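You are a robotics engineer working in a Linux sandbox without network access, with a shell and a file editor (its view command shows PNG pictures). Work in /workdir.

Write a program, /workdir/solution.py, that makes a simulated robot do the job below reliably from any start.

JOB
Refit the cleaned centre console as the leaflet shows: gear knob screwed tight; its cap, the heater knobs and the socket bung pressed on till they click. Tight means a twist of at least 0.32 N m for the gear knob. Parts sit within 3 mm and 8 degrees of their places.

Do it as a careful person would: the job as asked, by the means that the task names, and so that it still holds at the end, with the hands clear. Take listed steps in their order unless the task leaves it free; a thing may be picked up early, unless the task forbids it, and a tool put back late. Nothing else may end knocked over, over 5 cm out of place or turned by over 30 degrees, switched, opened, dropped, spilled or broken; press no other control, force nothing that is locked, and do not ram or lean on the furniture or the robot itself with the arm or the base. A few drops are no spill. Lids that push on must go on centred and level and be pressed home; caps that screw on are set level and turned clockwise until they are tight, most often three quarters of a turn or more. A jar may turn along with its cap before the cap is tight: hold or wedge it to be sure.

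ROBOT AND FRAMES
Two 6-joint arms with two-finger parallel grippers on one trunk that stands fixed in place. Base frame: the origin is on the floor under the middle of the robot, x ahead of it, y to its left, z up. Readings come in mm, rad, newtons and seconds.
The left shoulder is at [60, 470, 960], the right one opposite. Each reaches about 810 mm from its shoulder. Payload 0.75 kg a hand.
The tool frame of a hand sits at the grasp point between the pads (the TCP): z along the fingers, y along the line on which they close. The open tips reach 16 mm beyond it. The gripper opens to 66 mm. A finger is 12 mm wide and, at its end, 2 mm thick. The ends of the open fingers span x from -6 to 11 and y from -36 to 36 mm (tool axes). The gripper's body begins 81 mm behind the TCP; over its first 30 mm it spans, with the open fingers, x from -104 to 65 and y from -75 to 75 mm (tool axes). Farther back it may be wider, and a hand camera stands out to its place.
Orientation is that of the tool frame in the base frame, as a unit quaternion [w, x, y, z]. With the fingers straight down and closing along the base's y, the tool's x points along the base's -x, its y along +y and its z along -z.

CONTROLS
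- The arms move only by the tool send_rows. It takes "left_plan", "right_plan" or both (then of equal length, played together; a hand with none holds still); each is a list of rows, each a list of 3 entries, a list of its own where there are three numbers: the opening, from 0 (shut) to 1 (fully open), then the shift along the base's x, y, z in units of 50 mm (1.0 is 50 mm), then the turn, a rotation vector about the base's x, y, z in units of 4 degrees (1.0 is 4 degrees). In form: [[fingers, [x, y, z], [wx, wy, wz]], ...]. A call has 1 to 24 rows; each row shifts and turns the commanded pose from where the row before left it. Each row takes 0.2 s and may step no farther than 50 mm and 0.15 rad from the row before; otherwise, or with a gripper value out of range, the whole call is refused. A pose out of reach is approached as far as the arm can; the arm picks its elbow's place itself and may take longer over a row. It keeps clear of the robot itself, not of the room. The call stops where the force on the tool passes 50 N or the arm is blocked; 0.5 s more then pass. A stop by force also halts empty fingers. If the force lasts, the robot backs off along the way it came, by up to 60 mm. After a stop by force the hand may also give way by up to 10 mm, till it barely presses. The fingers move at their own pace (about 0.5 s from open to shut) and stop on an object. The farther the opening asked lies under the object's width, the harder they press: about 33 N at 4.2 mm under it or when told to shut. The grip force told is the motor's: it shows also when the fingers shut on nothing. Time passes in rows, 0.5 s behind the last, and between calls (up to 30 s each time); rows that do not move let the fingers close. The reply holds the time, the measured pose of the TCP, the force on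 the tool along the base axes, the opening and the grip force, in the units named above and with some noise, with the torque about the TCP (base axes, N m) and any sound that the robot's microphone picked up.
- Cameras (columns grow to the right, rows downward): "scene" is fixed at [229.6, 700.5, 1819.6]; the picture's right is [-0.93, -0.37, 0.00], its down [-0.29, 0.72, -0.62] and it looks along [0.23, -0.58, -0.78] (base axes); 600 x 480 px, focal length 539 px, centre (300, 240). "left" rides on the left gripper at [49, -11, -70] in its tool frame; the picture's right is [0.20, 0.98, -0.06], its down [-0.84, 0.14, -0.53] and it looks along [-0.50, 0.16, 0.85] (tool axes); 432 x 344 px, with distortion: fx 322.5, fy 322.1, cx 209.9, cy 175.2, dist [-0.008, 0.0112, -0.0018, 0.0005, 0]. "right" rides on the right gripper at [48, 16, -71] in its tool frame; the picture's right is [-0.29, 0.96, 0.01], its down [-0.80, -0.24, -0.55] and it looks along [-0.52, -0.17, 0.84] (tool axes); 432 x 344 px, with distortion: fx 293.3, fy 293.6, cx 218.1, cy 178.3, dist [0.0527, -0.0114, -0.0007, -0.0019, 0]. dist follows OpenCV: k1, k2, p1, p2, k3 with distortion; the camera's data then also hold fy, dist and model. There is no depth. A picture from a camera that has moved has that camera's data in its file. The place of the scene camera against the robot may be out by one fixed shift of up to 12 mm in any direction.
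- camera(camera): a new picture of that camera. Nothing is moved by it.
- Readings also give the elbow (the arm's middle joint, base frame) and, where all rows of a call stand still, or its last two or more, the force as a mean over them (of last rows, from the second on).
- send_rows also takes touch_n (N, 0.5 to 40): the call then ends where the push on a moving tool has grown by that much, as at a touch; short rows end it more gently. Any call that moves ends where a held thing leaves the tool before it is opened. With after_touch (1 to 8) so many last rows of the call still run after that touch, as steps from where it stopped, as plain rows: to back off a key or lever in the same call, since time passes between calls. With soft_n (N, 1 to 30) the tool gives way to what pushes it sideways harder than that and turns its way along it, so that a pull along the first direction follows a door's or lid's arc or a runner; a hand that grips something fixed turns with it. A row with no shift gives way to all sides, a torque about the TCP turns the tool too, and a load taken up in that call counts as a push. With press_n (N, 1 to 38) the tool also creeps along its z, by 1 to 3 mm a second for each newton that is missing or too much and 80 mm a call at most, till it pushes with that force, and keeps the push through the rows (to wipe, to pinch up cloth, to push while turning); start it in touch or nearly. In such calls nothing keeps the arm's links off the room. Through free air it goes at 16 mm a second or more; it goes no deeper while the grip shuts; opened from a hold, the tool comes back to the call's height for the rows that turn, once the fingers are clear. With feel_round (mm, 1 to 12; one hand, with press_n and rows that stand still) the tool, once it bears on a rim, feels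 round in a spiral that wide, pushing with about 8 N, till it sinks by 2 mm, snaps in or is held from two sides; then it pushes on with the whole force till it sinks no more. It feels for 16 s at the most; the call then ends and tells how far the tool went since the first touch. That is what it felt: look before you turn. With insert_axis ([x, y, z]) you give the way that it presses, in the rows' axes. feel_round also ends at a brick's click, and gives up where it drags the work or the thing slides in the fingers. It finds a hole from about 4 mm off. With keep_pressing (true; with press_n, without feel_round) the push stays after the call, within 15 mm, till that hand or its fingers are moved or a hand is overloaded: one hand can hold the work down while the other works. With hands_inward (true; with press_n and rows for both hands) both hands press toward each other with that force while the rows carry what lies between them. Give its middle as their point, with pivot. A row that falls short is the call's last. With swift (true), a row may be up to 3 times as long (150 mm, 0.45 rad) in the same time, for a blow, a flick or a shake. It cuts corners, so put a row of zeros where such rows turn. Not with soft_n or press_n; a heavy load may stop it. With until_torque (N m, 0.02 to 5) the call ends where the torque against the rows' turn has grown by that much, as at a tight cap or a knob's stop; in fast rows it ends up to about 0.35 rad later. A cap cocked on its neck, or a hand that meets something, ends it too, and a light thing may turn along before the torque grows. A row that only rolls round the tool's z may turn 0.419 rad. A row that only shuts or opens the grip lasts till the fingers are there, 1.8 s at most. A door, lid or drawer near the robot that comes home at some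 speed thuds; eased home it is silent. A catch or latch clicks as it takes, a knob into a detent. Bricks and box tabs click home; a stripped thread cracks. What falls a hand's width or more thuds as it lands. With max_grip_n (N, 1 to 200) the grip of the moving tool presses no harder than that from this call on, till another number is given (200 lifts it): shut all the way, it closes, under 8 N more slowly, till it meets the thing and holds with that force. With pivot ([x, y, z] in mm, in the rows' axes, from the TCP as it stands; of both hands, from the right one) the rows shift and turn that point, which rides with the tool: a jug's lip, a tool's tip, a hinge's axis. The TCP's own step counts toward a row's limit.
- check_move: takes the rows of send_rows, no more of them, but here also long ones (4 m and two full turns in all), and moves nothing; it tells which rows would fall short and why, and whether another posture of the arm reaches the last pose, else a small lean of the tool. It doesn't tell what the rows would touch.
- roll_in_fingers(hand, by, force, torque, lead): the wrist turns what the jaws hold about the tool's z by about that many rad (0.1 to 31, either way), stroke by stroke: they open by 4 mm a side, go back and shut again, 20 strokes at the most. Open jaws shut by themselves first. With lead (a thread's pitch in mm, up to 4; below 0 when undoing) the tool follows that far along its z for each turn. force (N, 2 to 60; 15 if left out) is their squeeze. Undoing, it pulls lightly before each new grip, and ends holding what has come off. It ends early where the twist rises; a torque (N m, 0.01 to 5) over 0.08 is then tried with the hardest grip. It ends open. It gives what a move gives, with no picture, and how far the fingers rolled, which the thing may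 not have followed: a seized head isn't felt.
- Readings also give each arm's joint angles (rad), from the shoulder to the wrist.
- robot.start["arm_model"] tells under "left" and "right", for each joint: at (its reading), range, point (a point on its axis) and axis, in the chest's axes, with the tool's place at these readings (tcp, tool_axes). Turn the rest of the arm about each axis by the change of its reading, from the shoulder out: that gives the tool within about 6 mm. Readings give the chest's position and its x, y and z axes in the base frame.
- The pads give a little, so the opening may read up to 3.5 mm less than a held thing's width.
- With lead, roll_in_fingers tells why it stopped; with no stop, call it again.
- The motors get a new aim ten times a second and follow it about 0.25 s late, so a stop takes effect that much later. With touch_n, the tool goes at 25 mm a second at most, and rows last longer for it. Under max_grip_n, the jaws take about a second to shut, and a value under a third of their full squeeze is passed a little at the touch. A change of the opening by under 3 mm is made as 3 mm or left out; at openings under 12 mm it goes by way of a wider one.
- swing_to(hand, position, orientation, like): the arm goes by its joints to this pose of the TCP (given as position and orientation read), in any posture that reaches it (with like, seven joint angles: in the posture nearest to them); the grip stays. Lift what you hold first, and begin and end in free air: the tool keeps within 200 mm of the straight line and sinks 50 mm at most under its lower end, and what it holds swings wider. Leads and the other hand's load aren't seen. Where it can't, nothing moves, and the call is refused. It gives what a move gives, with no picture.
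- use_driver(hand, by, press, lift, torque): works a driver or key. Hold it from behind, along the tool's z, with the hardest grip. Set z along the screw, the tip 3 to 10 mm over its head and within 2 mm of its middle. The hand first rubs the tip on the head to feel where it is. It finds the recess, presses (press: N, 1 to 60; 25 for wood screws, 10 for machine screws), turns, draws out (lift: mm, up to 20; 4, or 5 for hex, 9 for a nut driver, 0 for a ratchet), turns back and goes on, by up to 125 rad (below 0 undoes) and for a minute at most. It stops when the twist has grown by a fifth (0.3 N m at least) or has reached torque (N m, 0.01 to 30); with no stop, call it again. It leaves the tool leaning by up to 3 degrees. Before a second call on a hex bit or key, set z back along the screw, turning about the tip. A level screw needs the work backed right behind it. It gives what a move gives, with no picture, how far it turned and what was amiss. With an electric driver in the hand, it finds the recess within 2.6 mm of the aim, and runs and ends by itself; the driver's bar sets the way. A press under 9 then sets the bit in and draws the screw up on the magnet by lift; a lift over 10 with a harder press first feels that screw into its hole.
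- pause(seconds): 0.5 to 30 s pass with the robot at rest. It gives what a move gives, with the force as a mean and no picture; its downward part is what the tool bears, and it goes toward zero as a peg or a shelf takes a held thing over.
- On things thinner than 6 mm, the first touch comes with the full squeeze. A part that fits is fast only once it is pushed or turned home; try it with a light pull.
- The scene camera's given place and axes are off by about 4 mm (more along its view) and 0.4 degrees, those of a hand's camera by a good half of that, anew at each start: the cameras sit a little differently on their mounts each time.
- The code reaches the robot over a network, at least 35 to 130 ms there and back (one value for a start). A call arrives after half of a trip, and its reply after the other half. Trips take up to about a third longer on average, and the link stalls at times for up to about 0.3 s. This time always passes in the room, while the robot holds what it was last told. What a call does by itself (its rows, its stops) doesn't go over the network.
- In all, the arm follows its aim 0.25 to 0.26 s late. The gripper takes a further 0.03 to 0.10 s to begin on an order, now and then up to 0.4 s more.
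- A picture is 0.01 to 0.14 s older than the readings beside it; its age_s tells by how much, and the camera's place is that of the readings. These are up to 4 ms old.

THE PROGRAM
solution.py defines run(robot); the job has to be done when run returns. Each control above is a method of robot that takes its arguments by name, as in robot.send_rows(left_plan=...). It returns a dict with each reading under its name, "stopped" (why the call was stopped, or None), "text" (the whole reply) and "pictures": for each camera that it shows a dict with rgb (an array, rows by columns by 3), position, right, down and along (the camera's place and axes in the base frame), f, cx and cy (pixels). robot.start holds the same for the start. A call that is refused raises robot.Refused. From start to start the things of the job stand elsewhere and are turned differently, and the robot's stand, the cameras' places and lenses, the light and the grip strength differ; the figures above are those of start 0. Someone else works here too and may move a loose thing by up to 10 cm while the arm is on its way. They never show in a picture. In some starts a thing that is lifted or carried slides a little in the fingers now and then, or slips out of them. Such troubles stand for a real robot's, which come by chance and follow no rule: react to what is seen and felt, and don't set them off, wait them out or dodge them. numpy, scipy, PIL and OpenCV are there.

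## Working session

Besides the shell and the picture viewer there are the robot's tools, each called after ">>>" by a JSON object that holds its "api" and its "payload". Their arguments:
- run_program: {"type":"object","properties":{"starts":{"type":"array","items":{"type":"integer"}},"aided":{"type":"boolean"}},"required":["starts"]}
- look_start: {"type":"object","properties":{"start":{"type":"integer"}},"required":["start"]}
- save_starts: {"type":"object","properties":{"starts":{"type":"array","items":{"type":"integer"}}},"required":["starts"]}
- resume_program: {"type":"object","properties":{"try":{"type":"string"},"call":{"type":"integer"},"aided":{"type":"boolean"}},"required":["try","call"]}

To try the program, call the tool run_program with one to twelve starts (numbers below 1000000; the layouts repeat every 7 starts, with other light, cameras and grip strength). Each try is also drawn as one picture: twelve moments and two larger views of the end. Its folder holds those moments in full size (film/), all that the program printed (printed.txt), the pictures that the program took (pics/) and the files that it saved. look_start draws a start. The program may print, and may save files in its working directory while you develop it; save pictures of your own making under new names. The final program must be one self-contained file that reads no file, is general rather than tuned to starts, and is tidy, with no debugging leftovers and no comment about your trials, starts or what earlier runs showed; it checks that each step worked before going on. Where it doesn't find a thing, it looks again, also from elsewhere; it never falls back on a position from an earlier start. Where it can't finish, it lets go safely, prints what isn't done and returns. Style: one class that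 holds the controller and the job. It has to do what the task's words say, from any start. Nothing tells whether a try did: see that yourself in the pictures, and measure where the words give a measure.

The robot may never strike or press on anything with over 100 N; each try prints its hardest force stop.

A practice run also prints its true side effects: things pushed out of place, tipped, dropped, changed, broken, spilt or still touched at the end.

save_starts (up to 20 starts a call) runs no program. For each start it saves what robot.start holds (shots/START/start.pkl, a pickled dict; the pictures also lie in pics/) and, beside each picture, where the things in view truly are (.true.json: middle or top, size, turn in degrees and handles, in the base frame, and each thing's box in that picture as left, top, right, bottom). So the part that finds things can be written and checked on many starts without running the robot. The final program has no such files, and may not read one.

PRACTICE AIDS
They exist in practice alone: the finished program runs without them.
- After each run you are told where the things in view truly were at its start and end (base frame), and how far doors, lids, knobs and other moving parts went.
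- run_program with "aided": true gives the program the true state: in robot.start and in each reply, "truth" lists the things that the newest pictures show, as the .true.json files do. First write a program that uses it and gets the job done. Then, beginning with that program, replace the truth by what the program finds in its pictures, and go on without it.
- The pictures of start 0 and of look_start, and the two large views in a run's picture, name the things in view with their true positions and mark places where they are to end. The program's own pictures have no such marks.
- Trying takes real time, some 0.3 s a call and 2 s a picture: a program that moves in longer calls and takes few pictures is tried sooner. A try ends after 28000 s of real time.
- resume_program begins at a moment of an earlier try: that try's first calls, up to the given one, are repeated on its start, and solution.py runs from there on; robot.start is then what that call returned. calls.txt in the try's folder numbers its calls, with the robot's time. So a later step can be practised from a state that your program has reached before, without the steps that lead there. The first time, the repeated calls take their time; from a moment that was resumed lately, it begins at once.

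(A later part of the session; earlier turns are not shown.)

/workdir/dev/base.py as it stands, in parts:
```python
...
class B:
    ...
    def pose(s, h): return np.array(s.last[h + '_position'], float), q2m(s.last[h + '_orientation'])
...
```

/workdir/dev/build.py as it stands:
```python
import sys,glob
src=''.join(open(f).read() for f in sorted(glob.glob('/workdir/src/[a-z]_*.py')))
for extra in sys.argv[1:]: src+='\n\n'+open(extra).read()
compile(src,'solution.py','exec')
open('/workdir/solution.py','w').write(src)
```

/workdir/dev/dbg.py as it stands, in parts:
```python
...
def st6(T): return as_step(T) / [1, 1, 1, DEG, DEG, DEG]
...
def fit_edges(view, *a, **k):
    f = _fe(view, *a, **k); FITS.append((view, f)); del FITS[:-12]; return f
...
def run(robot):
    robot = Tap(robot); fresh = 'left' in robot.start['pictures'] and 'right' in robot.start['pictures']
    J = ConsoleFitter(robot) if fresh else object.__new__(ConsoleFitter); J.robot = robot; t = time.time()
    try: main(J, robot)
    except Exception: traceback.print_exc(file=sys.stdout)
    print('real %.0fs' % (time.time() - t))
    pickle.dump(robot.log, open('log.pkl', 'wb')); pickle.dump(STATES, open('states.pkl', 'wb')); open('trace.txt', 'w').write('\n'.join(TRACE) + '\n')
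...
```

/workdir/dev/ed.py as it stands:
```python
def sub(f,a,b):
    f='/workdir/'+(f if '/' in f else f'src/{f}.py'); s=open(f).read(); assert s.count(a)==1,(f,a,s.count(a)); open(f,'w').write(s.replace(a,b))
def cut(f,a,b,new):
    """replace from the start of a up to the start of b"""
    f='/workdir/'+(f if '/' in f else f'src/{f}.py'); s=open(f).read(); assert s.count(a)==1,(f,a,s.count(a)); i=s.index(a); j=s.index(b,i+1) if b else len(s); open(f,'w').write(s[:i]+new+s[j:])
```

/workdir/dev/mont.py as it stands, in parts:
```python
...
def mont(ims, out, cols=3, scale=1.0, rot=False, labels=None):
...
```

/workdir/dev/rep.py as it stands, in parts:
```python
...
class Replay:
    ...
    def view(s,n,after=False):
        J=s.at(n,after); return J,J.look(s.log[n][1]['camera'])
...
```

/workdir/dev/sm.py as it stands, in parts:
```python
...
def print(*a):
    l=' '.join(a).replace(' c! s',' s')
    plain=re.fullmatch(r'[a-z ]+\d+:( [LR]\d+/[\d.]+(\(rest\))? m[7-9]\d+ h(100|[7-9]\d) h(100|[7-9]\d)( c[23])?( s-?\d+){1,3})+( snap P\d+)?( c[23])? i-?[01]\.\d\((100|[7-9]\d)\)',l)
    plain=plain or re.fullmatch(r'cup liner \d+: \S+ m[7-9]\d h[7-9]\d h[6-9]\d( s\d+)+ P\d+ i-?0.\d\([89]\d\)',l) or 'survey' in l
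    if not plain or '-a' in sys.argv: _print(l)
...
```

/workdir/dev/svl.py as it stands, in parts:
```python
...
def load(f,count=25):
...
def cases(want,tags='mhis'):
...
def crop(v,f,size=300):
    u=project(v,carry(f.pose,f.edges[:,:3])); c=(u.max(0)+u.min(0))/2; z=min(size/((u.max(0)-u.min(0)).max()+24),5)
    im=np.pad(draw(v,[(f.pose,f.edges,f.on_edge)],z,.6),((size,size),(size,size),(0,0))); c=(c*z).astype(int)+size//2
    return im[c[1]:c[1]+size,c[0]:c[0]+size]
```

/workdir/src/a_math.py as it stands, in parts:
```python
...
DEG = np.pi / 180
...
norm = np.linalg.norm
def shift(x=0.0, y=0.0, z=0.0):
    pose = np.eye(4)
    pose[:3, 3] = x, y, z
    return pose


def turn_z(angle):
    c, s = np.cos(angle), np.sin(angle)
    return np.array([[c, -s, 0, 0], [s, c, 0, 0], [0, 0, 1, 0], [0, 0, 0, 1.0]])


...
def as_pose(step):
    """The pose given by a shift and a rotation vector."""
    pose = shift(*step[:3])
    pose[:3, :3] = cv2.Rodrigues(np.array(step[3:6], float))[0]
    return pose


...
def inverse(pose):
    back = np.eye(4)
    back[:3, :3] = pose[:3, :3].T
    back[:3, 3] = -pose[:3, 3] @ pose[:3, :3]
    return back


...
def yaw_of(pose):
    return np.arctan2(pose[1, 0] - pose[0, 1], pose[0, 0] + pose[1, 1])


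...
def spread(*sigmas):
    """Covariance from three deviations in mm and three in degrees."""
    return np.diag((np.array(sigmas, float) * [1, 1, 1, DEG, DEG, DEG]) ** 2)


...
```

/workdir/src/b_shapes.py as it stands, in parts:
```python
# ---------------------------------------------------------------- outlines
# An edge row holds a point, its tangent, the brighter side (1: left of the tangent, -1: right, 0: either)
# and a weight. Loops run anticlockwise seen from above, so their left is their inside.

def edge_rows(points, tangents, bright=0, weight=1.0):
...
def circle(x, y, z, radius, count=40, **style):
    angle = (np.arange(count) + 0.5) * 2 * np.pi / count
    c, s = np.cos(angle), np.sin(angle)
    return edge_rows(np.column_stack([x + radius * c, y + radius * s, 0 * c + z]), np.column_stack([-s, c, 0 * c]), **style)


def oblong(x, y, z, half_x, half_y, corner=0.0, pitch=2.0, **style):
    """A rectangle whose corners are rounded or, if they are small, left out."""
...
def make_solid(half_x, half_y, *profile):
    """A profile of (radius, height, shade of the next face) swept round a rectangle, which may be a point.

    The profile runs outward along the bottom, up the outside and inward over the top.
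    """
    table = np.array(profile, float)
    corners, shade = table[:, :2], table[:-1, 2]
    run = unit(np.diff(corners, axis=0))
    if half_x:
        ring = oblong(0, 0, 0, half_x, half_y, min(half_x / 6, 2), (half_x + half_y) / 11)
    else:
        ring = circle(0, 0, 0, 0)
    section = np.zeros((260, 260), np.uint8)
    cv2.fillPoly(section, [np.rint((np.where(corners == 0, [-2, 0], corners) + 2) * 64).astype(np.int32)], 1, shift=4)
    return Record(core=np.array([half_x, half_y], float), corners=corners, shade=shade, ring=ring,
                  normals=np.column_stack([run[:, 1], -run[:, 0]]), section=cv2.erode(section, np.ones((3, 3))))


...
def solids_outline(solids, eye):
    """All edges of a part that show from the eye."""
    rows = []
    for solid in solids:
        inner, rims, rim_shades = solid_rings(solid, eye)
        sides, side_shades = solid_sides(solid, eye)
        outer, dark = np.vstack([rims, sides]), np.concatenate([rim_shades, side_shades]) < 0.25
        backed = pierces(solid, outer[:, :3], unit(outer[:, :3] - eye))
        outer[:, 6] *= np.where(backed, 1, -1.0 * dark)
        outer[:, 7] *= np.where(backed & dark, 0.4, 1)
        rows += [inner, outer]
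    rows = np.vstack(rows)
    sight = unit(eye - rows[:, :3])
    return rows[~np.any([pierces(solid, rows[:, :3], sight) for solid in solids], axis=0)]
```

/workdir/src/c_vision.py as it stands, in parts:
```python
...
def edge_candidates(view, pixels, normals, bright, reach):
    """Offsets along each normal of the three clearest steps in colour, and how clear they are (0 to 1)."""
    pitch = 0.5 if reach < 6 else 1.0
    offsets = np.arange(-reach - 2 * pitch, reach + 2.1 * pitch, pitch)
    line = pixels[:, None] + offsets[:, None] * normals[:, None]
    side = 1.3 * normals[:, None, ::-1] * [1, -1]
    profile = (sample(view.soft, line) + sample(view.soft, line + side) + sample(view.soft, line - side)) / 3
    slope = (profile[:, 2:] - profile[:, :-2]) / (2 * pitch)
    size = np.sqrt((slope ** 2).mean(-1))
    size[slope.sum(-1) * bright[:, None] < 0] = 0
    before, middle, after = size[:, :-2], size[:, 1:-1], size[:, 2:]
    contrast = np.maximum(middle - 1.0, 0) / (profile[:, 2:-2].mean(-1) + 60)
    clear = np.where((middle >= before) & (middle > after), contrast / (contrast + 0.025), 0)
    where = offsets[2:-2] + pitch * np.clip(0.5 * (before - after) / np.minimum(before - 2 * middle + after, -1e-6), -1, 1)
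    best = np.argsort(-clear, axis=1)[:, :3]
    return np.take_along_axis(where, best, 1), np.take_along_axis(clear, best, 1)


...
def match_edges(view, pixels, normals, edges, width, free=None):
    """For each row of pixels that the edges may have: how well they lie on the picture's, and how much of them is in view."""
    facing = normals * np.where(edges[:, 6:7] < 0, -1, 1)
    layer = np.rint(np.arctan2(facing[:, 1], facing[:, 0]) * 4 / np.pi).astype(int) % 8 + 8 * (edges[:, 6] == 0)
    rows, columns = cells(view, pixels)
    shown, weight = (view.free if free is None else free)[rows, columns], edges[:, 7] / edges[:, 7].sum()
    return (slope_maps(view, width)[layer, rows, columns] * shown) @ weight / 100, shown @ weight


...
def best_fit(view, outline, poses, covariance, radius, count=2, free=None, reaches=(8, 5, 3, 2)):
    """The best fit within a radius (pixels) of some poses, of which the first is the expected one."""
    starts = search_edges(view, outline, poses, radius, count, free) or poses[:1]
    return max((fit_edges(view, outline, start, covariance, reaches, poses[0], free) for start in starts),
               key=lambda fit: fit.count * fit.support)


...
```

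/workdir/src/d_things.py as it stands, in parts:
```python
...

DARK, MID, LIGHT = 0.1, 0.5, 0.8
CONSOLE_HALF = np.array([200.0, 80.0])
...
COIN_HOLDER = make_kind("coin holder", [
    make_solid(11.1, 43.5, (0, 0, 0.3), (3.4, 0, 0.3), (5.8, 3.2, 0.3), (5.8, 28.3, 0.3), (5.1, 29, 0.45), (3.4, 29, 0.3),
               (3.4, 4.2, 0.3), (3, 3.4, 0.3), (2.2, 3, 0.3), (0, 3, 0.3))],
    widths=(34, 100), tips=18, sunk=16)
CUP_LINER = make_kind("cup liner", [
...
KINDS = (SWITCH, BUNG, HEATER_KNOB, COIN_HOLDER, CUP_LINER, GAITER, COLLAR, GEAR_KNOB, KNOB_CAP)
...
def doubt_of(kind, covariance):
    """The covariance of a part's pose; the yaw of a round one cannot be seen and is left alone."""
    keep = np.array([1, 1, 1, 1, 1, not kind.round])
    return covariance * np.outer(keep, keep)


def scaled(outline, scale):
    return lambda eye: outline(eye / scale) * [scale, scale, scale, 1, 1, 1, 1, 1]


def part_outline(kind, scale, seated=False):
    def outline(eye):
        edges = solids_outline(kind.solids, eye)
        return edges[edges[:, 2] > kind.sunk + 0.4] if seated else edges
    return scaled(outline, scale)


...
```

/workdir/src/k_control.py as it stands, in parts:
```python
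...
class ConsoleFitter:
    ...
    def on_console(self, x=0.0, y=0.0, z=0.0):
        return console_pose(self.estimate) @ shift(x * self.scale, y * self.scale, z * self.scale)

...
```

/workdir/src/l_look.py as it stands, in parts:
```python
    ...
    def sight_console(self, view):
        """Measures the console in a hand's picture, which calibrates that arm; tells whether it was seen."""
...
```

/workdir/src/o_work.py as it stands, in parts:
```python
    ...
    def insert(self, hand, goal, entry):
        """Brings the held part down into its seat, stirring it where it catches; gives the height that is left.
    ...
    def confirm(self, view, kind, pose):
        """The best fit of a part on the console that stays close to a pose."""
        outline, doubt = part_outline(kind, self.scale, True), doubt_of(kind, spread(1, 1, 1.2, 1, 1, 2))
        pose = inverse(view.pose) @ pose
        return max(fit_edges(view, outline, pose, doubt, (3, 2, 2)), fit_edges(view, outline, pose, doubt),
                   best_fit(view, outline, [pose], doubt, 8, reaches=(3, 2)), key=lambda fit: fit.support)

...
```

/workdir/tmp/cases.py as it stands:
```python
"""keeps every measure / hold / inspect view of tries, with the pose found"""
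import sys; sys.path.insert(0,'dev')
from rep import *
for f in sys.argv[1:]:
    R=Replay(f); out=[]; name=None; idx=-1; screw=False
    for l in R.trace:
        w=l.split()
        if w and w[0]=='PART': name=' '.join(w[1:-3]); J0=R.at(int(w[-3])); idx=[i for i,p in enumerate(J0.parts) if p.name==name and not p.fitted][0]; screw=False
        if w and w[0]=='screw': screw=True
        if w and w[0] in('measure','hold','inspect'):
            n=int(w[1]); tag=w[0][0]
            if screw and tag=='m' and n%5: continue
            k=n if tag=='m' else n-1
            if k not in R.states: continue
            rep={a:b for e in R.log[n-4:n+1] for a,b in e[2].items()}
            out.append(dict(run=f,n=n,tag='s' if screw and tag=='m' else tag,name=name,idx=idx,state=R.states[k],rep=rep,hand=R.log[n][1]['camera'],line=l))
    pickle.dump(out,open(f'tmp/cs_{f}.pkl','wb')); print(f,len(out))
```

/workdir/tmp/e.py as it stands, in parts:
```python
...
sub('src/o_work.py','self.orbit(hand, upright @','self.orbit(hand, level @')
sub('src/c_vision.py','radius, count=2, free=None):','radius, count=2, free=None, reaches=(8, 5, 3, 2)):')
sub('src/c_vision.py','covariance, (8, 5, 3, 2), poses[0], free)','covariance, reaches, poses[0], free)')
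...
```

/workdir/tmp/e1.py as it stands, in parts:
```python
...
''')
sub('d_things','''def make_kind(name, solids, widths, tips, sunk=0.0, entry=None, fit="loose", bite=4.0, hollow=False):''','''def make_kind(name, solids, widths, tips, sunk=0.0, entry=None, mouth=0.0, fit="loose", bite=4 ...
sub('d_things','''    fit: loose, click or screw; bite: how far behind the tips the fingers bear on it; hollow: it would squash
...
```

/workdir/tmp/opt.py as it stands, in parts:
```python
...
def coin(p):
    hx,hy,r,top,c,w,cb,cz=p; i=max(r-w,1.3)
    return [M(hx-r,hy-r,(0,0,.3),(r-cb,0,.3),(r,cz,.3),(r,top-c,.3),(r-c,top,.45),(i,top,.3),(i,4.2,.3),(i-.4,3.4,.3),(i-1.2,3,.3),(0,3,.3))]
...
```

```bash
cd /workdir && cat dev/svl.py; ls tmp/cs_* | wc -l; ls tmp/cs_*; df -h /workdir | tail -1; python tmp/cases.py $(cd runs; ls -d 029_* 028_*) | tail -30
```

```text
import sys; sys.path.insert(0,'/workdir/dev')
from rep import *
NAMES={'gear gaiter':'gaiter','gaiter collar':'collar'}
def load(f,count=25):
    st,cams,T=pickle.load(open(f'/workdir/tmp/sv_{f}.pkl','rb')); J=object.__new__(ConsoleFitter); vars(J).update(pickle.loads(st))
    for p in J.parts: p.kind=[k for k in KINDS if k.name==p.kind.name][0]; p.lost=True; p.colour=None
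    J.ground=np.empty((0,3)); views=[]
    for e in cams[:count]:
        J.readings.update(e[2]); J.robot=Record(log=[e],camera=lambda camera:e[2]); J.look_at=lambda hand,*a,**k:J.look(hand)
        views.append(J.scan(e[1]['camera'],None))
    c=[t for t in T if t['name']=='centre console'][0]; W=J.on_console()@inverse(shift(*c['centre'][:2],c['foot_top_z'][0]+45*c['size'][0]/400)@turn_z(c['yaw']*DEG))
    truth=[(t['name'],'switch' if 'switch' in t['name'] else NAMES.get(t['name'],t['name']),W@shift(*t['centre'][:2],t['foot_top_z'][0])@turn_z(t['yaw']*DEG)) for t in T if 'foot_top_z' in t]
    return J,views,[t for t in truth if t[1] in [k.name for k in KINDS]]
def cases(want,tags='mhis'):
    for f in sorted(glob.glob('/workdir/tmp/cs_*.pkl')):
        for c in pickle.load(open(f,'rb')):
            if want in c['name'] and c['tag'] in tags:
                c=Record(**c); J=object.__new__(ConsoleFitter); vars(J).update(pickle.loads(c.state))
                for p in J.parts: p.kind=[k for k in KINDS if k.name==p.kind.name][0]
                J.readings.update(c.rep); J.robot=Record(log=[(0,0,c.rep)]*(c.n+1),camera=lambda camera,c=c:c.rep)
                c.J,c.part,c.view=J,J.parts[c.idx],J.look(c.hand); a=J.arms[c.hand]; kind=c.part.kind
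                if c.tag=='h':
                    turn=adjoint(inverse(a.hold)@inverse(a.grip.pose)@a.grip.contact); c.exp,c.cov=inverse(J.mount(c.hand))@a.hold,turn@spread(1,.5,1,.5,1.5,1)@turn.T
                elif c.tag=='i': c.exp,c.cov=inverse(c.view.pose)@J.on_console(*c.part.seat),spread(1.5,1.5,1.5,.7,.7,1.5)
                else: c.exp,c.cov=inverse(c.view.pose)@c.part.pose,spread(8,8,1,.4,.4,6) if c.tag=='m' else spread(2.5,2.5,2,.4,.4,0)
                c.cov=doubt_of(kind,c.cov); c.outline=part_outline(kind,J.scale,c.tag=='i'); c.state=None
                yield c
def crop(v,f,size=300):
    u=project(v,carry(f.pose,f.edges[:,:3])); c=(u.max(0)+u.min(0))/2; z=min(size/((u.max(0)-u.min(0)).max()+24),5)
    im=np.pad(draw(v,[(f.pose,f.edges,f.on_edge)],z,.6),((size,size),(size,size),(0,0))); c=(c*z).astype(int)+size//2
    return im[c[1]:c[1]+size,c[0]:c[0]+size]
19
tmp/cs_020_start0.pkl
tmp/cs_020_start1.pkl
tmp/cs_023_start1.pkl
tmp/cs_023_start3.pkl
tmp/cs_023_start4.pkl
tmp/cs_023_start6.pkl
tmp/cs_023_start7.pkl
tmp/cs_025_start2.pkl
tmp/cs_025_start3.pkl
tmp/cs_025_start5.pkl
tmp/cs_025_start7.pkl
tmp/cs_025_start8.pkl
tmp/cs_026_start13.pkl
tmp/cs_026_start14.pkl
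tmp/cs_026_start15.pkl
tmp/cs_026_start2.pkl
tmp/cs_026_start3.pkl
tmp/cs_026_start4.pkl
tmp/cs_026_start5.pkl
/dev/vda        252G   18G   64G  22% /
028_start23 74
028_start24 91
028_start25 83
028_start26 94
028_start27 66
028_start28 82
028_start29 65
028_start30 71
028_start31 95
028_start32 41
028_start33 75
028_start34 80
029_start26 80
029_start27 79
029_start29 69
029_start31 93
029_start32 83
029_start34 80
029_start35 97
029_start36 68
029_start37 76
029_start38 95
029_start39 79
029_start40 66
```

```bash
cd /workdir && rm tmp/cs_02[0-6]_* && cat > tmp/coin.py <<'E'
import sys; sys.path.insert(0,'dev')
from svl import *
def true_of(c,name):
    T=[t for t in c.rep.get('truth',[]) if t['name']==name]
    C=[t for t in c.rep.get('truth',[]) if t['name']=='centre console']
    if C: LAST[c.run]=C[0]
    if not T or c.run not in LAST: return None,None
    t=T[0]; k=LAST[c.run]
    W=c.J.on_console()@inverse(shift(*k['centre'][:2],k['foot_top_z'][0]+45*k['size'][0]/400)@turn_z(k['yaw']*DEG))
    return W@shift(*t['centre'])@turn_z(t['yaw']*DEG)@shift(z=-c.part.kind.height*c.J.scale/2),t
LAST={}
if __name__=='__main__':
    out=[]
    for c in cases('coin'):
        c.true,c.t=true_of(c,'coin holder'); c.outline=None; c.J.robot=None; c.rep={k:v for k,v in c.rep.items() if k!='pictures'}; c.J.readings.pop('pictures',None); out.append(c)
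    pickle.dump(out,open('tmp/coin.pkl','wb')); print(len(out)); print(out[0].t,out[3].t)
E
python tmp/coin.py
cat > tmp/t.py <<'E'
import sys; sys.path.insert(0,'dev')
from svl import *
C=pickle.load(open('tmp/coin.pkl','rb'))
M=[c for c in C if c.tag=='m']; seen={}; 
for c in M: seen.setdefault(c.run,c)
H=[c for c in C if c.tag=='h'][::9][:4]; I=[c for c in C if c.tag=='i'][::5][:4]
L=list(seen.values())[::3][:8]
mont([c.view.rgb for c in L[:4]+H+I],'tmp/m.png',4,1.15,True,[c.run[4:]+c.tag for c in L[:4]+H+I])
E
python tmp/t.py
```

```text
120
{'name': 'coin holder', 'centre': [662.0, -495.0, 756.0], 'size': [36.0, 106.0, 30.0], 'yaw': -74.0, 'tilt': 0, 'foot_top_z': [741.0, 770.0]} {'name': 'coin holder', 'centre': [595.0, -242.0, 786.0], 'size': [36.0, 106.0, 30.0], 'yaw': -89.0, 'tilt': 0, 'foot_top_z': [771.0, 801.0]}
```

View /workdir/tmp/m.png

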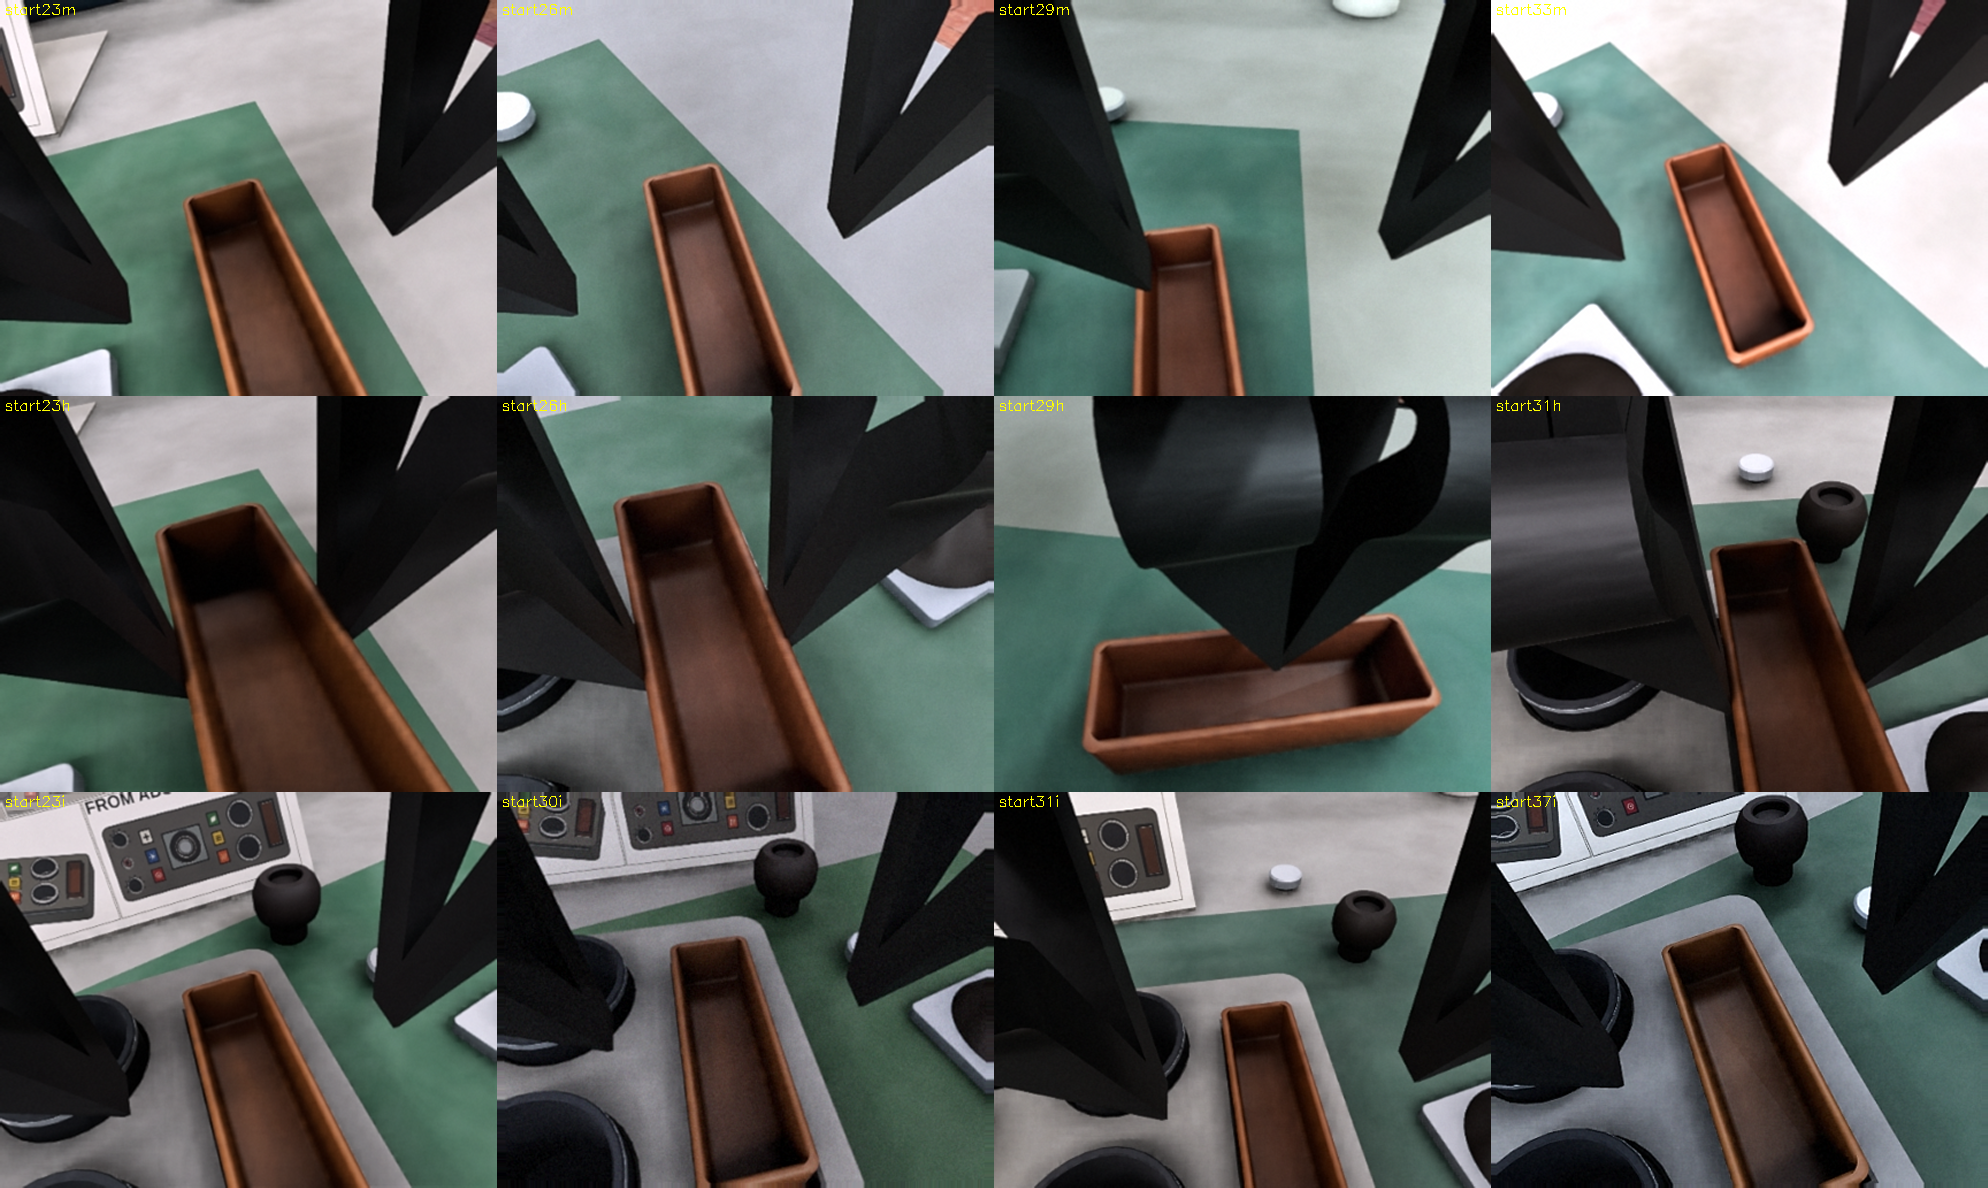

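```bash
cd /workdir && cp -r src tmp/src_v5 && cat > tmp/coin_eval.py <<'E'
import sys; sys.path.insert(0,'dev')
from svl import *
C=pickle.load(open('tmp/coin.pkl','rb')); res={'m':[],'h':[],'i':[]}; ims=[]
for c in C:
    J,v=c.J,c.view
    if c.true is None or c.run=='028_start29': continue
    for p in J.parts: p.kind=[k for k in KINDS if k.name==p.kind.name][0]
    J.robot=Record(log=[(0,0,c.rep)]); kind=c.part.kind; ol=part_outline(kind,J.scale,c.tag=='i')
    true=c.true@turn_z(np.pi*round(yaw_of(inverse(c.true)@v.pose@c.exp)/np.pi)); T=inverse(v.pose)@true
    if c.t['tilt']>2 and c.tag!='i': continue
    if c.tag=='m':
        fs=[best_fit(v,ol,[T@shift(x,y)],c.cov,40,3) for x,y in ((0,0),(3,12),(-3,-12))]; f=max(fs,key=lambda f:norm((inverse(T)@f.pose)[:2,3])); e=S.st6(inverse(T)@f.pose); row=[f.support,*e]; bad=abs(e[1])>7 or f.support<.62
    if c.tag=='h':
        fs=[best_fit(v,ol,[T@shift(0,y)],spread(.6,3,5,8,1,2),30) for y in (0,5,-5)]; f=min(fs,key=lambda f:f.support); e=S.st6(inverse(T)@f.pose); row=[f.support,*e]; bad=abs(e[1])>6 or abs(e[3])>4 or f.support<.62
    if c.tag=='i':
        if not J.sight_console(v): print('nosight')
        seat=J.on_console(*c.part.seat); poses=[inverse(v.pose)@c.part.pose@as_pose([0,0,0,x,y,0]) for x in (0,-.2,.2) for y in (0,-.2,.2)]
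        o=best_fit(v,ol,poses,doubt_of(kind,spread(3,3,5,8,8,6)),40,4); f=J.confirm(v,kind,seat); e=S.st6(inverse(seat)@v.pose@f.pose); row=[f.support,*e,o.support]; bad=o.support>f.support+.05 or f.support<.7 or c.t['tilt']>2
        if bad: print('   other',S.st6(inverse(seat)@v.pose@o.pose),'%.2f'%o.support,c.t['tilt'])
    if bad: print(c.run,c.n,c.tag,'%.2f'%f.support,e); ims.append(crop(v,f))
    else: res[c.tag].append(row)
np.set_printoptions(precision=2)
for k,r in res.items(): print(k,len(r),np.mean(r,0),np.std(r,0))
if ims: mont(ims[:12],'tmp/m.png',6,1,True)
E
python tmp/coin_eval.py
python - <<'E'
import sys; sys.path.insert(0,'dev')
from ed import *
sub('b_shapes','''# An edge row holds a point, its tangent, the brighter side (1: left of the tangent, -1: right, 0: either)
# and a weight. Loops run anticlockwise seen from above, so their left is their inside.
''','''# An edge row holds a point, its tangent, the brighter side (1: left of the tangent, -1: right, 0: either;
# doubled: the redder side) and a weight. Loops run anticlockwise seen from above, so their left is their inside.
''')
sub('b_shapes','''    if half_x:
        ring = oblong(0, 0, 0, half_x, half_y, min(half_x / 6, 2), (half_x + half_y) / 11)
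    else:
        ring = circle(0, 0, 0, 0)
''','''    ring = oblong(0, 0, 0, 1, 1, 0.1, 0.18) if half_x else circle(0, 0, 0, 0)
    ring[:, :2] *= half_x, half_y
''')
sub('b_shapes','''        outer, dark = np.vstack([rims, sides]), np.concatenate([rim_shades, side_shades]) < 0.25
''','''        outer, shades = np.vstack([rims, sides]), np.concatenate([rim_shades, side_shades])
''')
sub('b_shapes','''np.where(backed, 1, -1.0 * dark)
        outer[:, 7] *= np.where(backed & dark, 0.4, 1)''','''np.select([backed, shades == DARK, shades == BROWN], [1, -1, 2])
        outer[:, 7] *= np.where(backed & (shades < MID), 0.4, 1)''')
sub('c_vision','''    size = np.sqrt((slope ** 2).mean(-1))
    size[slope''','''    slope = np.where(np.abs(bright)[:, None, None] > 1, slope[..., :1] - slope[..., 1:2], slope)
    size = np.sqrt((slope ** 2).mean(-1))
    size[slope''')
sub('c_vision','8 * (edges[:, 6] == 0)','8 * (np.abs(edges[:, 6]) != 1)')
sub('d_things','DARK, MID, LIGHT = 0.1, 0.5, 0.8','DARK, BROWN, MID, LIGHT = 0.1, 0.3, 0.5, 0.8')
cut('d_things','    make_solid(11.1, 43.5','    widths=(34, 100)','''    make_solid(11.1, 43.5, (0, 0, BROWN), (3.4, 0, BROWN), (5.8, 3.2, BROWN), (5.8, 28.3, BROWN), (5.1, 29, BROWN),
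               (3.4, 29, BROWN), (3.4, 4.2, BROWN), (3, 3.4, BROWN), (2.2, 3, BROWN), (0, 3, BROWN))],
''')
E
python dev/build.py dev/dbg.py; echo; python tmp/coin_eval.py
```

```text
028_start26 650 m 0.66 [  0.16 -22.84  -0.15  -0.01   0.01  -0.28]
028_start26 654 m 0.65 [  0.21 -22.8   -0.16  -0.01   0.01  -0.25]
028_start27 674 h 0.67 [ 0.92 -2.4   7.94 -8.31  0.96 -3.18]
028_start31 992 m 0.78 [  0.64 -17.1   -0.37  -0.02  -0.03  -0.32]
029_start26 709 m 0.66 [ -0.25 -22.18  -0.14  -0.     0.01  -0.07]
029_start26 711 m 0.60 [-0.15 -2.58 -0.28  0.02  0.02  0.36]
029_start26 752 h 0.61 [ 0.53  3.13 -2.05 -1.4   0.55  0.6 ]
029_start26 767 h 0.63 [ 0.09  6.88 -0.83  2.37 -0.08 -0.35]
029_start40 669 m 0.68 [  0.83 -23.85  -0.18  -0.     0.01  -0.73]
029_start40 673 m 0.67 [  0.83 -24.4   -0.21  -0.01   0.01  -0.71]
029_start40 677 m 0.68 [  0.56 -24.07  -0.19  -0.     0.01  -0.72]
029_start40 681 m 0.69 [  0.73 -24.19  -0.23  -0.01   0.01  -0.76]
029_start40 685 m 0.68 [  0.58 -23.81  -0.18  -0.     0.01  -0.72]
m 25 [ 0.8   0.97 -0.91 -0.47  0.   -0.    0.  ] [0.07 1.12 2.66 0.35 0.04 0.04 0.37]
h 47 [ 0.8   0.18 -0.5  -0.65 -0.19  0.28 -0.22] [0.07 0.39 2.38 1.28 0.8  0.46 0.42]
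i 17 [ 0.9   0.01 -0.08 -0.32  0.06  0.04 -0.09  0.9 ] [0.03 0.43 0.55 0.49 0.21 0.21 0.26 0.02]

028_start25 628 h 0.71 [-0.09 -1.84  0.15  5.15  0.04  0.77]
028_start27 674 h 0.64 [  1.01   3.83   6.94 -10.58   1.01  -3.61]
029_start26 767 h 0.56 [ 0.14  2.   -0.44 -1.72  0.13  0.08]
029_start27 760 h 0.73 [ 0.4   3.14  0.92 -5.43  0.3  -0.97]
   other [ 0.14 -1.08 -0.26  0.47 -1.38 -0.42] 0.95 0
029_start29 633 i 0.87 [-0.2  -0.28 -0.78 -0.11 -0.1  -0.6 ]
029_start32 653 h 0.57 [ 0.21  2.68  0.57 -1.32  0.35 -0.66]
   other [-0.11  3.1  -0.51  0.56  0.84  0.21] 0.89 0
029_start34 749 i 0.81 [-0.09  0.91  0.78  0.09  0.04  0.02]
029_start35 703 h 0.73 [ 0.29 -3.62  2.18  4.01  0.44  1.98]
029_start40 698 h 0.66 [ 0.77  4.1  -5.12 -5.96  0.97  0.  ]
m 35 [ 0.85  0.99 -1.35 -0.31 -0.02 -0.   -0.11] [0.07 1.02 2.69 0.6  0.08 0.02 0.41]
h 43 [ 0.77  0.11 -0.47 -0.36  0.68  0.11  0.18] [0.07 0.38 2.11 1.48 1.78 0.38 0.77]
i 15 [ 0.91 -0.13  0.04 -0.19  0.11 -0.03 -0.08  0.91] [0.04 0.44 0.56 0.28 0.17 0.19 0.18 0.03]
```

```bash
cd /workdir && cat > tmp/coin_opt.py <<'E'
import sys; sys.path.insert(0,'dev')
from svl import *
np.set_printoptions(precision=2)
def make(p):
    hx,hy,r,top,c,cr,w,ci,cb,cz=p; i=max(r-w,1.3); B=BROWN; ci=min(ci,(r-i-cr)*.95)
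    return [make_solid(hx-r,hy-r,(0,0,B),(r-cb,0,B),(r,cz,B),(r,top-c,B),(r-cr,top,B),(i+ci,top,B),(i,top-ci,B),(i,4.2,B),(i-.4,3.4,B),(i-1.2,3,B),(0,3,B))]
p=np.array([16.9,49.5,5,29,.7,.7,2.6,.4,2.4,3.2]); C=[]
for c in pickle.load(open('tmp/coin.pkl','rb')):
    J,v=c.J,c.view
    if c.true is None or c.run in('028_start29','029_start26') or c.t['tilt']>0: continue
    for q in J.parts: q.kind=[k for k in KINDS if k.name==q.kind.name][0]
    J.robot=Record(log=[(0,0,c.rep)])
    if c.tag=='i': J.sight_console(v); c.true=J.on_console(*c.part.seat)
    c.exp=inverse(v.pose)@c.true; c.cov=spread(1.5,3,2,.5,.5,1.5)
    f=best_fit(v,part_outline(c.part.kind,J.scale,c.tag=='i'),[c.exp],c.cov,15); c.start=f.pose; v.slopes={}; C.append(c)
C=C[::2]
def score(p):
    so=make(p); tot=[]
    for c in C:
        def ol(eye): e=solids_outline(so,eye); return e[e[:,2]>c.part.kind.sunk+1] if c.tag=='i' else e
        c.f=f=fit_edges(c.view,scaled(ol,c.J.scale),c.start,c.cov,(4,2),c.exp)
        tot.append((np.average(f.on_edge*np.exp(-.5*(f.miss/.8)**2),weights=f.edges[:,7])-.004*f.strain**2,f.support))
    return np.mean(tot,0)
p0=p.copy(); b=score(p); print(len(C),b,end=' -> ')
for step in (.8,.4,.2,.2,.1):
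    for i in range(len(p)):
        for s in (step,-step):
            while True:
                q=p.copy(); q[i]+=s
                if q[i]<.05 or abs(q[i]-p0[i])>3: break
                v=score(q)
                if v[0]>b[0]+.001: p,b=q,v
                else: break
print(p,score(p),flush=True); print(make(p)[0].core,make(p)[0].corners.tolist())
mont([crop(c.view,c.f,480) for c in C[::len(C)//8][:8]],'tmp/m.png',4,1,True)
E
time python tmp/coin_opt.py
```

```text
40 [0.74 0.86] -> [16.9 49.7  5.  27.4  0.1  0.7  2.6  0.1  2.4  5.2] [0.84 0.93]
[11.9 44.7] [[0.0, 0.0], [2.6, 0.0], [5.0, 5.2], [5.0, 27.299999999999997], [4.3, 27.4], [2.5, 27.4], [2.4, 27.299999999999997], [2.4, 4.2], [2.0, 3.4], [1.2, 3.0], [0.0, 3.0]]
real	0m21.725s
user	0m20.737s
sys	0m0.941s
```

View /workdir/tmp/m.png

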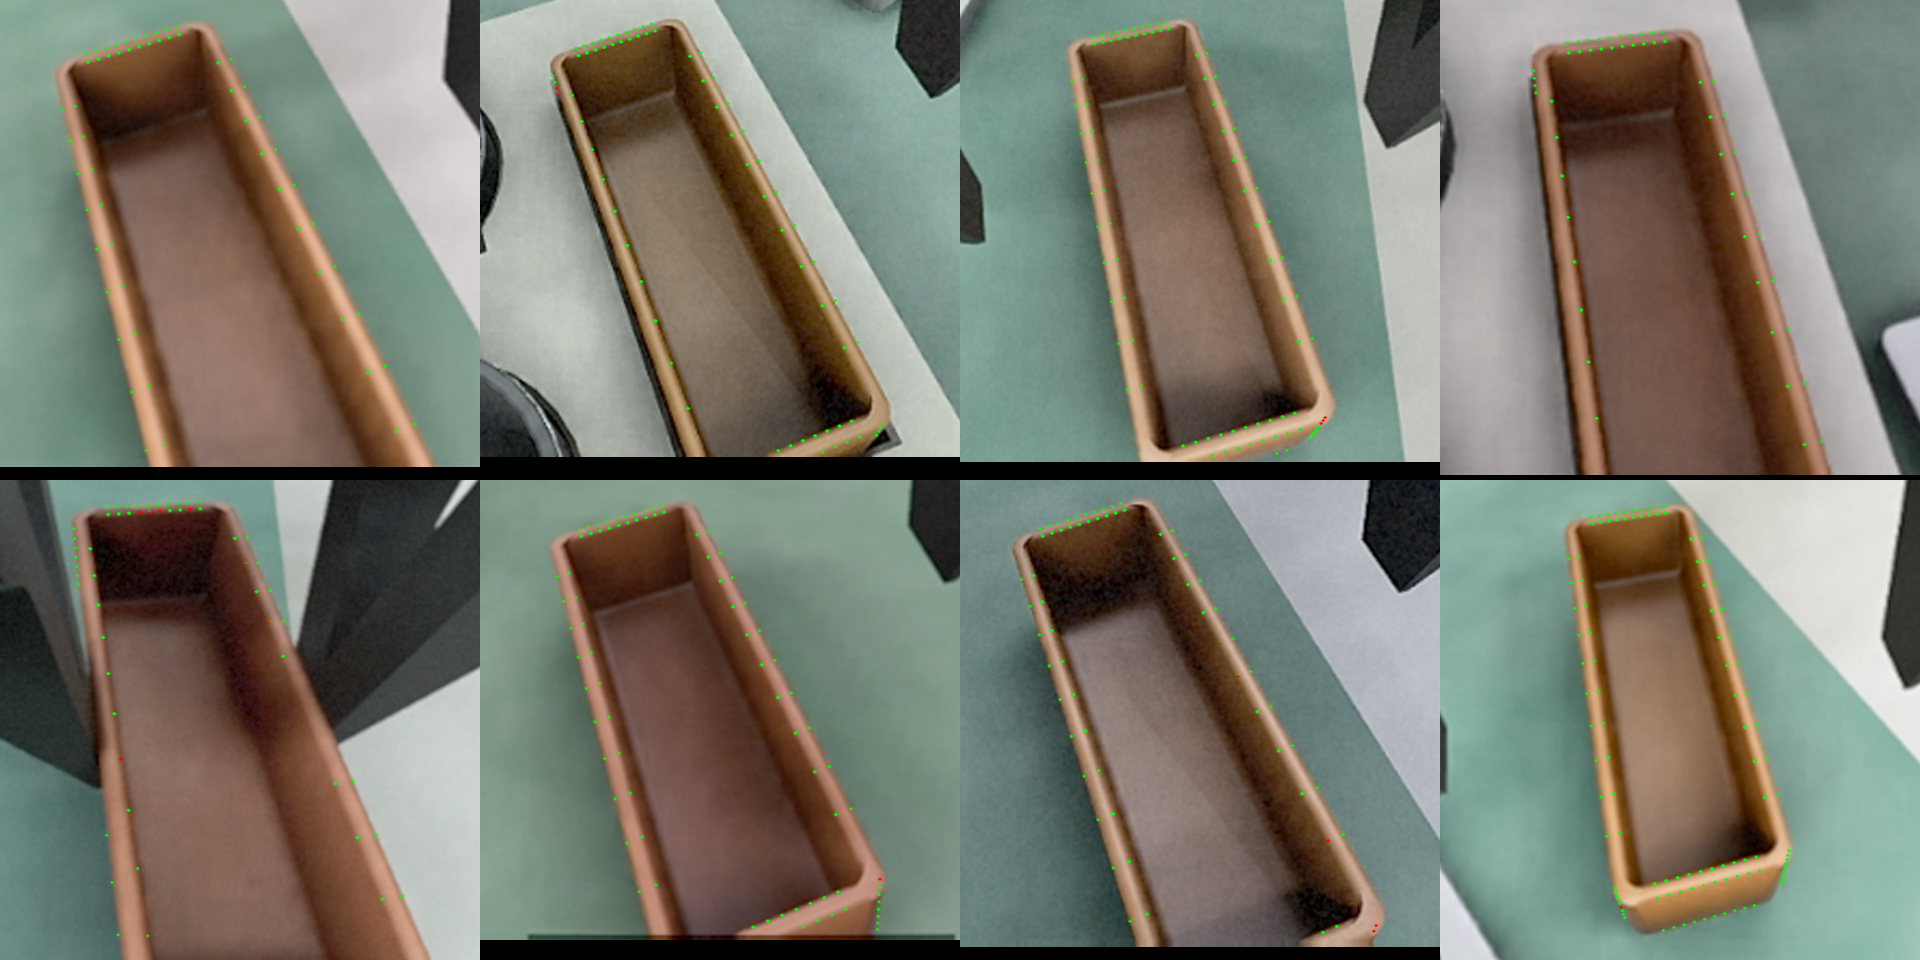

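```bash
cd /workdir && python - <<'E'
import sys; sys.path.insert(0,'dev')
from ed import *
cut('d_things','    make_solid(11.1, 43.5','    widths=(34, 100)','''    make_solid(11.9, 44.7, (0, 0, BROWN), (2.6, 0, BROWN), (5, 5.2, BROWN), (5, 27.4, BROWN), (4.3, 27.6, BROWN),
               (2.4, 27.6, BROWN), (2.4, 4.2, BROWN), (2, 3.4, BROWN), (1.2, 3, BROWN), (0, 3, BROWN))],
''')
E
python dev/build.py dev/dbg.py; echo; python tmp/coin_eval.py; awk '/PART gaiter/,/PART collar/' runs/029_start35/trace.txt | cut -c1-170
```

```text
028_start27 674 h 0.70 [  1.08   3.07   8.19 -10.02   1.    -3.82]
028_start34 759 h 0.60 [-1.13  3.56 -1.1  -0.66 -1.19 -0.5 ]
   other [ 0.26  1.9   0.1   0.01  0.37 -0.45] 0.96 0
028_start34 776 i 0.90 [ 0.27  1.34  0.64 -0.32  0.19 -0.47]
029_start26 767 h 0.54 [ 0.5   1.14 -0.84  1.72  0.56  1.35]
029_start27 760 h 0.81 [ 0.5   2.16  1.97 -4.63  0.31 -0.88]
029_start31 860 h 0.71 [ 0.01 -2.42  2.94  6.22  0.02  0.58]
029_start32 653 h 0.51 [ 0.27  1.73  2.48 -2.06  0.11 -0.47]
029_start32 656 h 0.56 [ 0.27  1.11  1.16 -2.27  0.33 -0.6 ]
   other [ 0.08  2.87  0.63 -0.02  0.54  0.21] 0.95 0
029_start34 749 i 0.82 [0.17 1.17 1.29 0.73 0.17 0.23]
029_start35 703 h 0.72 [ 0.48 -4.65  3.21  4.96  0.49  1.66]
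029_start36 575 h 0.72 [ 0.08 -2.34  2.97  4.11  0.27  1.32]
029_start40 698 h 0.70 [ 0.77  4.34 -4.33 -6.12  0.95  0.04]
m 35 [ 0.92  1.1  -0.94 -0.11 -0.02  0.   -0.13] [0.08 1.04 2.63 0.63 0.09 0.02 0.44]
h 40 [ 0.79  0.18 -0.45  0.47  0.57  0.19  0.07] [0.08 0.3  2.48 1.44 2.09 0.3  0.6 ]
i 15 [ 0.95 -0.04  0.1   0.21  0.07 -0.02  0.    0.96] [0.03 0.45 0.51 0.31 0.17 0.18 0.29 0.02]
PART gaiter 726 clock 902.5
  route 726 right lean 28 cost 1.9 entry 48.4 [542.3 -30.9 781.9] 0.1s
    measure 728 True [1.1 0.  0.  0.2 0.  0.3] 0.88 0.88 0.88 0.79 0.79 0.78 seen 0.70 TRUE-est [-1.4  0.4  0.6] tilt 0
    creep 736 True 7 -0.0 [0.4 0.5 0.3]
    hold 739 True [-0.1  0.  -0.1 -0.   0.  -0.1] 0.72 0.72 0.72 seen 0.55 gap 27.4/26.6 TRUE-est [-1.2 -0.1  0.6] tilt 0
    hold 742 True [-0.  -0.   0.1  0.   0.  -0.2] 0.79 0.79 0.79 seen 0.55 gap 27.4/26.6 TRUE-est [ 1.3 -0.5  0.1] tilt 0
    console 742 False [0. 0. 0.] sup 0.95 n 35 
    console 746 True [ 0. -0.  0.] sup 0.92 n 165 
    creep 751 True 4 -3.1 [-1.1 -1.   0. ]
    sink 761 10 left 6.5 [0.4 0.5] [ 0.  0. 13.]
    insert 763 left 6.3
    hold 765 True [-0.   0.1 -0.1  0.3  0.2 -0. ] 0.43 0.35 0.26 0.14 0.34 0.31 seen 0.54 gap 27.0/26.6 TRUE-est [ 0.4 -0.7  1.3] tilt 1
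    creep 771 True 5 0.9 [0.2 0.5 0. ]
    sink 776 5 left 7.0 [0.9 0.5] [-1. -2.  5.]
    insert 780 left 6.2
    hold 782 True [ 0.   0.1  0.   0.2  0.  -0. ] 0.42 0.37 0.32 0.27 0.41 0.34 seen 0.54 gap 27.0/26.6 TRUE-est [ 0.9 -0.7  0.1] tilt 0
    creep 787 True 4 0.0 [0.2 0.5 0. ]
    sink 790 3 left 6.1 [0.5 1. ] [-2. -1. 11.]
    insert 794 left 6.3
    press 808 dz -0.9 [ 2.  3. 40.]
    console 815 True [ 0.3 -0.5 -0.1] sup 0.86 n 199 
    inspect 815 6.2 [-1.1  2.7  6.2] lean 1 0.43 0.38 0.15 0.22 0.28 0.27 seen 0.74 TRUE-est [-1.3 -0.6  0.5] tilt 0
    creep 822 True 6 -0.2 [0.5 0.  0.2]
    press 839 dz -1.4 [ 2.  2. 44.]
    console 846 True [ 0.2 -0.4 -0. ] sup 0.92 n 174 
    inspect 846 inf [-1.1  2.2  6.2] lean 0 0.45 0.38 0.17 0.23 0.23 0.24 seen 0.75 TRUE-est [-0.9 -0.6  0.5] tilt 0
  route 846 right lean 28 cost 1.6 entry 48.4 [541.8 -31.  781.7] 0.2s
    measure 848 True [-0.3 -0.4  0.1 -0.   0.  -0.1] 0.81 0.81 0.81 0.76 0.75 0.29 seen 0.69 TRUE-est [-0.5 -0.9  0.4] tilt 0
    creep 857 True 8 0.7 [0.  0.1 0. ]
    hold 860 True [ 0.1 -0.1 -0.1 -0.3  0.2  0.1] 0.36 0.35 0.19 0.19 0.34 0.27 seen 0.56 gap 27.4/26.7 TRUE-est [-1.1 -0.9  0.7] tilt 1
    hold 863 True [ 0.1  0.1 -0.2  0.  -0.1  0. ] 0.69 0.69 0.69 seen 0.54 gap 26.6/26.7 TRUE-est [-1.4 -1.6  0.7] tilt 0
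    console 863 False [0. 0. 0.] sup 0.76 n 41 
    console 867 True [ 0.1 -0.4  0. ] sup 0.89 n 164 
    creep 873 True 5 -3.3 [-2.1  0.1  0. ]
    sink 884 11 left 6.6 [1.6 1.9] [1. 2. 9.]
    insert 886 left 6.3
    hold 888 True [ 0.  -0.  -0.  -0.   0.1  0. ] 0.39 0.28 0.25 0.26 0.45 0.24 seen 0.55 gap 26.6/26.7 TRUE-est [-0.9 -0.5  1.4] tilt 1
    creep 893 True 4 -0.3 [-0.1  0.1  0. ]
    sink 896 3 left 6.2 [1.6 1.3] [ 3.  2. 10.]
    insert 900 left 6.3
    hold 902 True [ 0.1  0.2  0.1  0.3 -0.1  0. ] 0.43 0.33 0.24 0.22 0.40 0.20 seen 0.55 gap 26.6/26.7 TRUE-est [-0.4 -1.5  0.4] tilt 1
    creep 910 True 7 0.7 [0.3 0.3 0. ]
    sink 914 4 left 7.0 [0.8 0.8] [1. 0. 3.]
    insert 918 left 6.5
    press 932 dz -0.4 [ 9.  6. 32.]
    console 940 True [ 0.2 -0.2 -0. ] sup 0.91 n 168 
    inspect 940 inf [-0.5 -0.   6.4] lean 1 0.80 0.41 0.25 0.30 0.28 0.29 seen 0.74 TRUE-est [-0.6 -0.5  0.3] tilt 0
  route 940 right lean 28 cost 1.6 entry 48.4 [541.8 -30.8 782. ] 0.2s
    measure 942 True [ 0.1 -0.1 -0.2 -0.1 -0.   0.5] 0.85 0.85 0.31 0.76 0.76 0.33 seen 0.69 TRUE-est [-0.7 -0.4  0.6] tilt 0
    creep 949 True 6 -0.5 [-0.4 -0.1 -0.2]
    hold 952 True [ 0.3  0.1  0.4  0.  -0.1  0.1] 0.38 0.34 0.14 0.24 0.24 0.35 seen 0.55 gap 27.4/26.7 TRUE-est [-0.4  0.   1.6] tilt 0
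    hold 955 True [ 0.2  0.   0.  -0.1  0.   0. ] 0.73 0.76 0.76 seen 0.55 gap 27.4/26.7 TRUE-est [-0.9 -1.4 -1.5] tilt 1
    console 955 False [0. 0. 0.] sup 0.77 n 32 
    console 959 True [ 0.1 -0.2  0. ] sup 0.87 n 152 
    creep 964 True 4 -1.3 [-0.6 -0.5  0. ]
    sink 976 12 left -0.6 [0.4 1.4] [-1.  1. 12.]
    insert 976 left -0.6
    console 981 True [ 0.1 -0.1 -0. ] sup 0.85 n 167 
    inspect 981 0.0 [-0.6  0.1  0. ] lean 0 0.45 0.31 0.80 0.80 0.80 0.62 seen 0.75 TRUE-est [-0.1  0.1  0.7] tilt 0
PART collar 981 clock 1173.7
```

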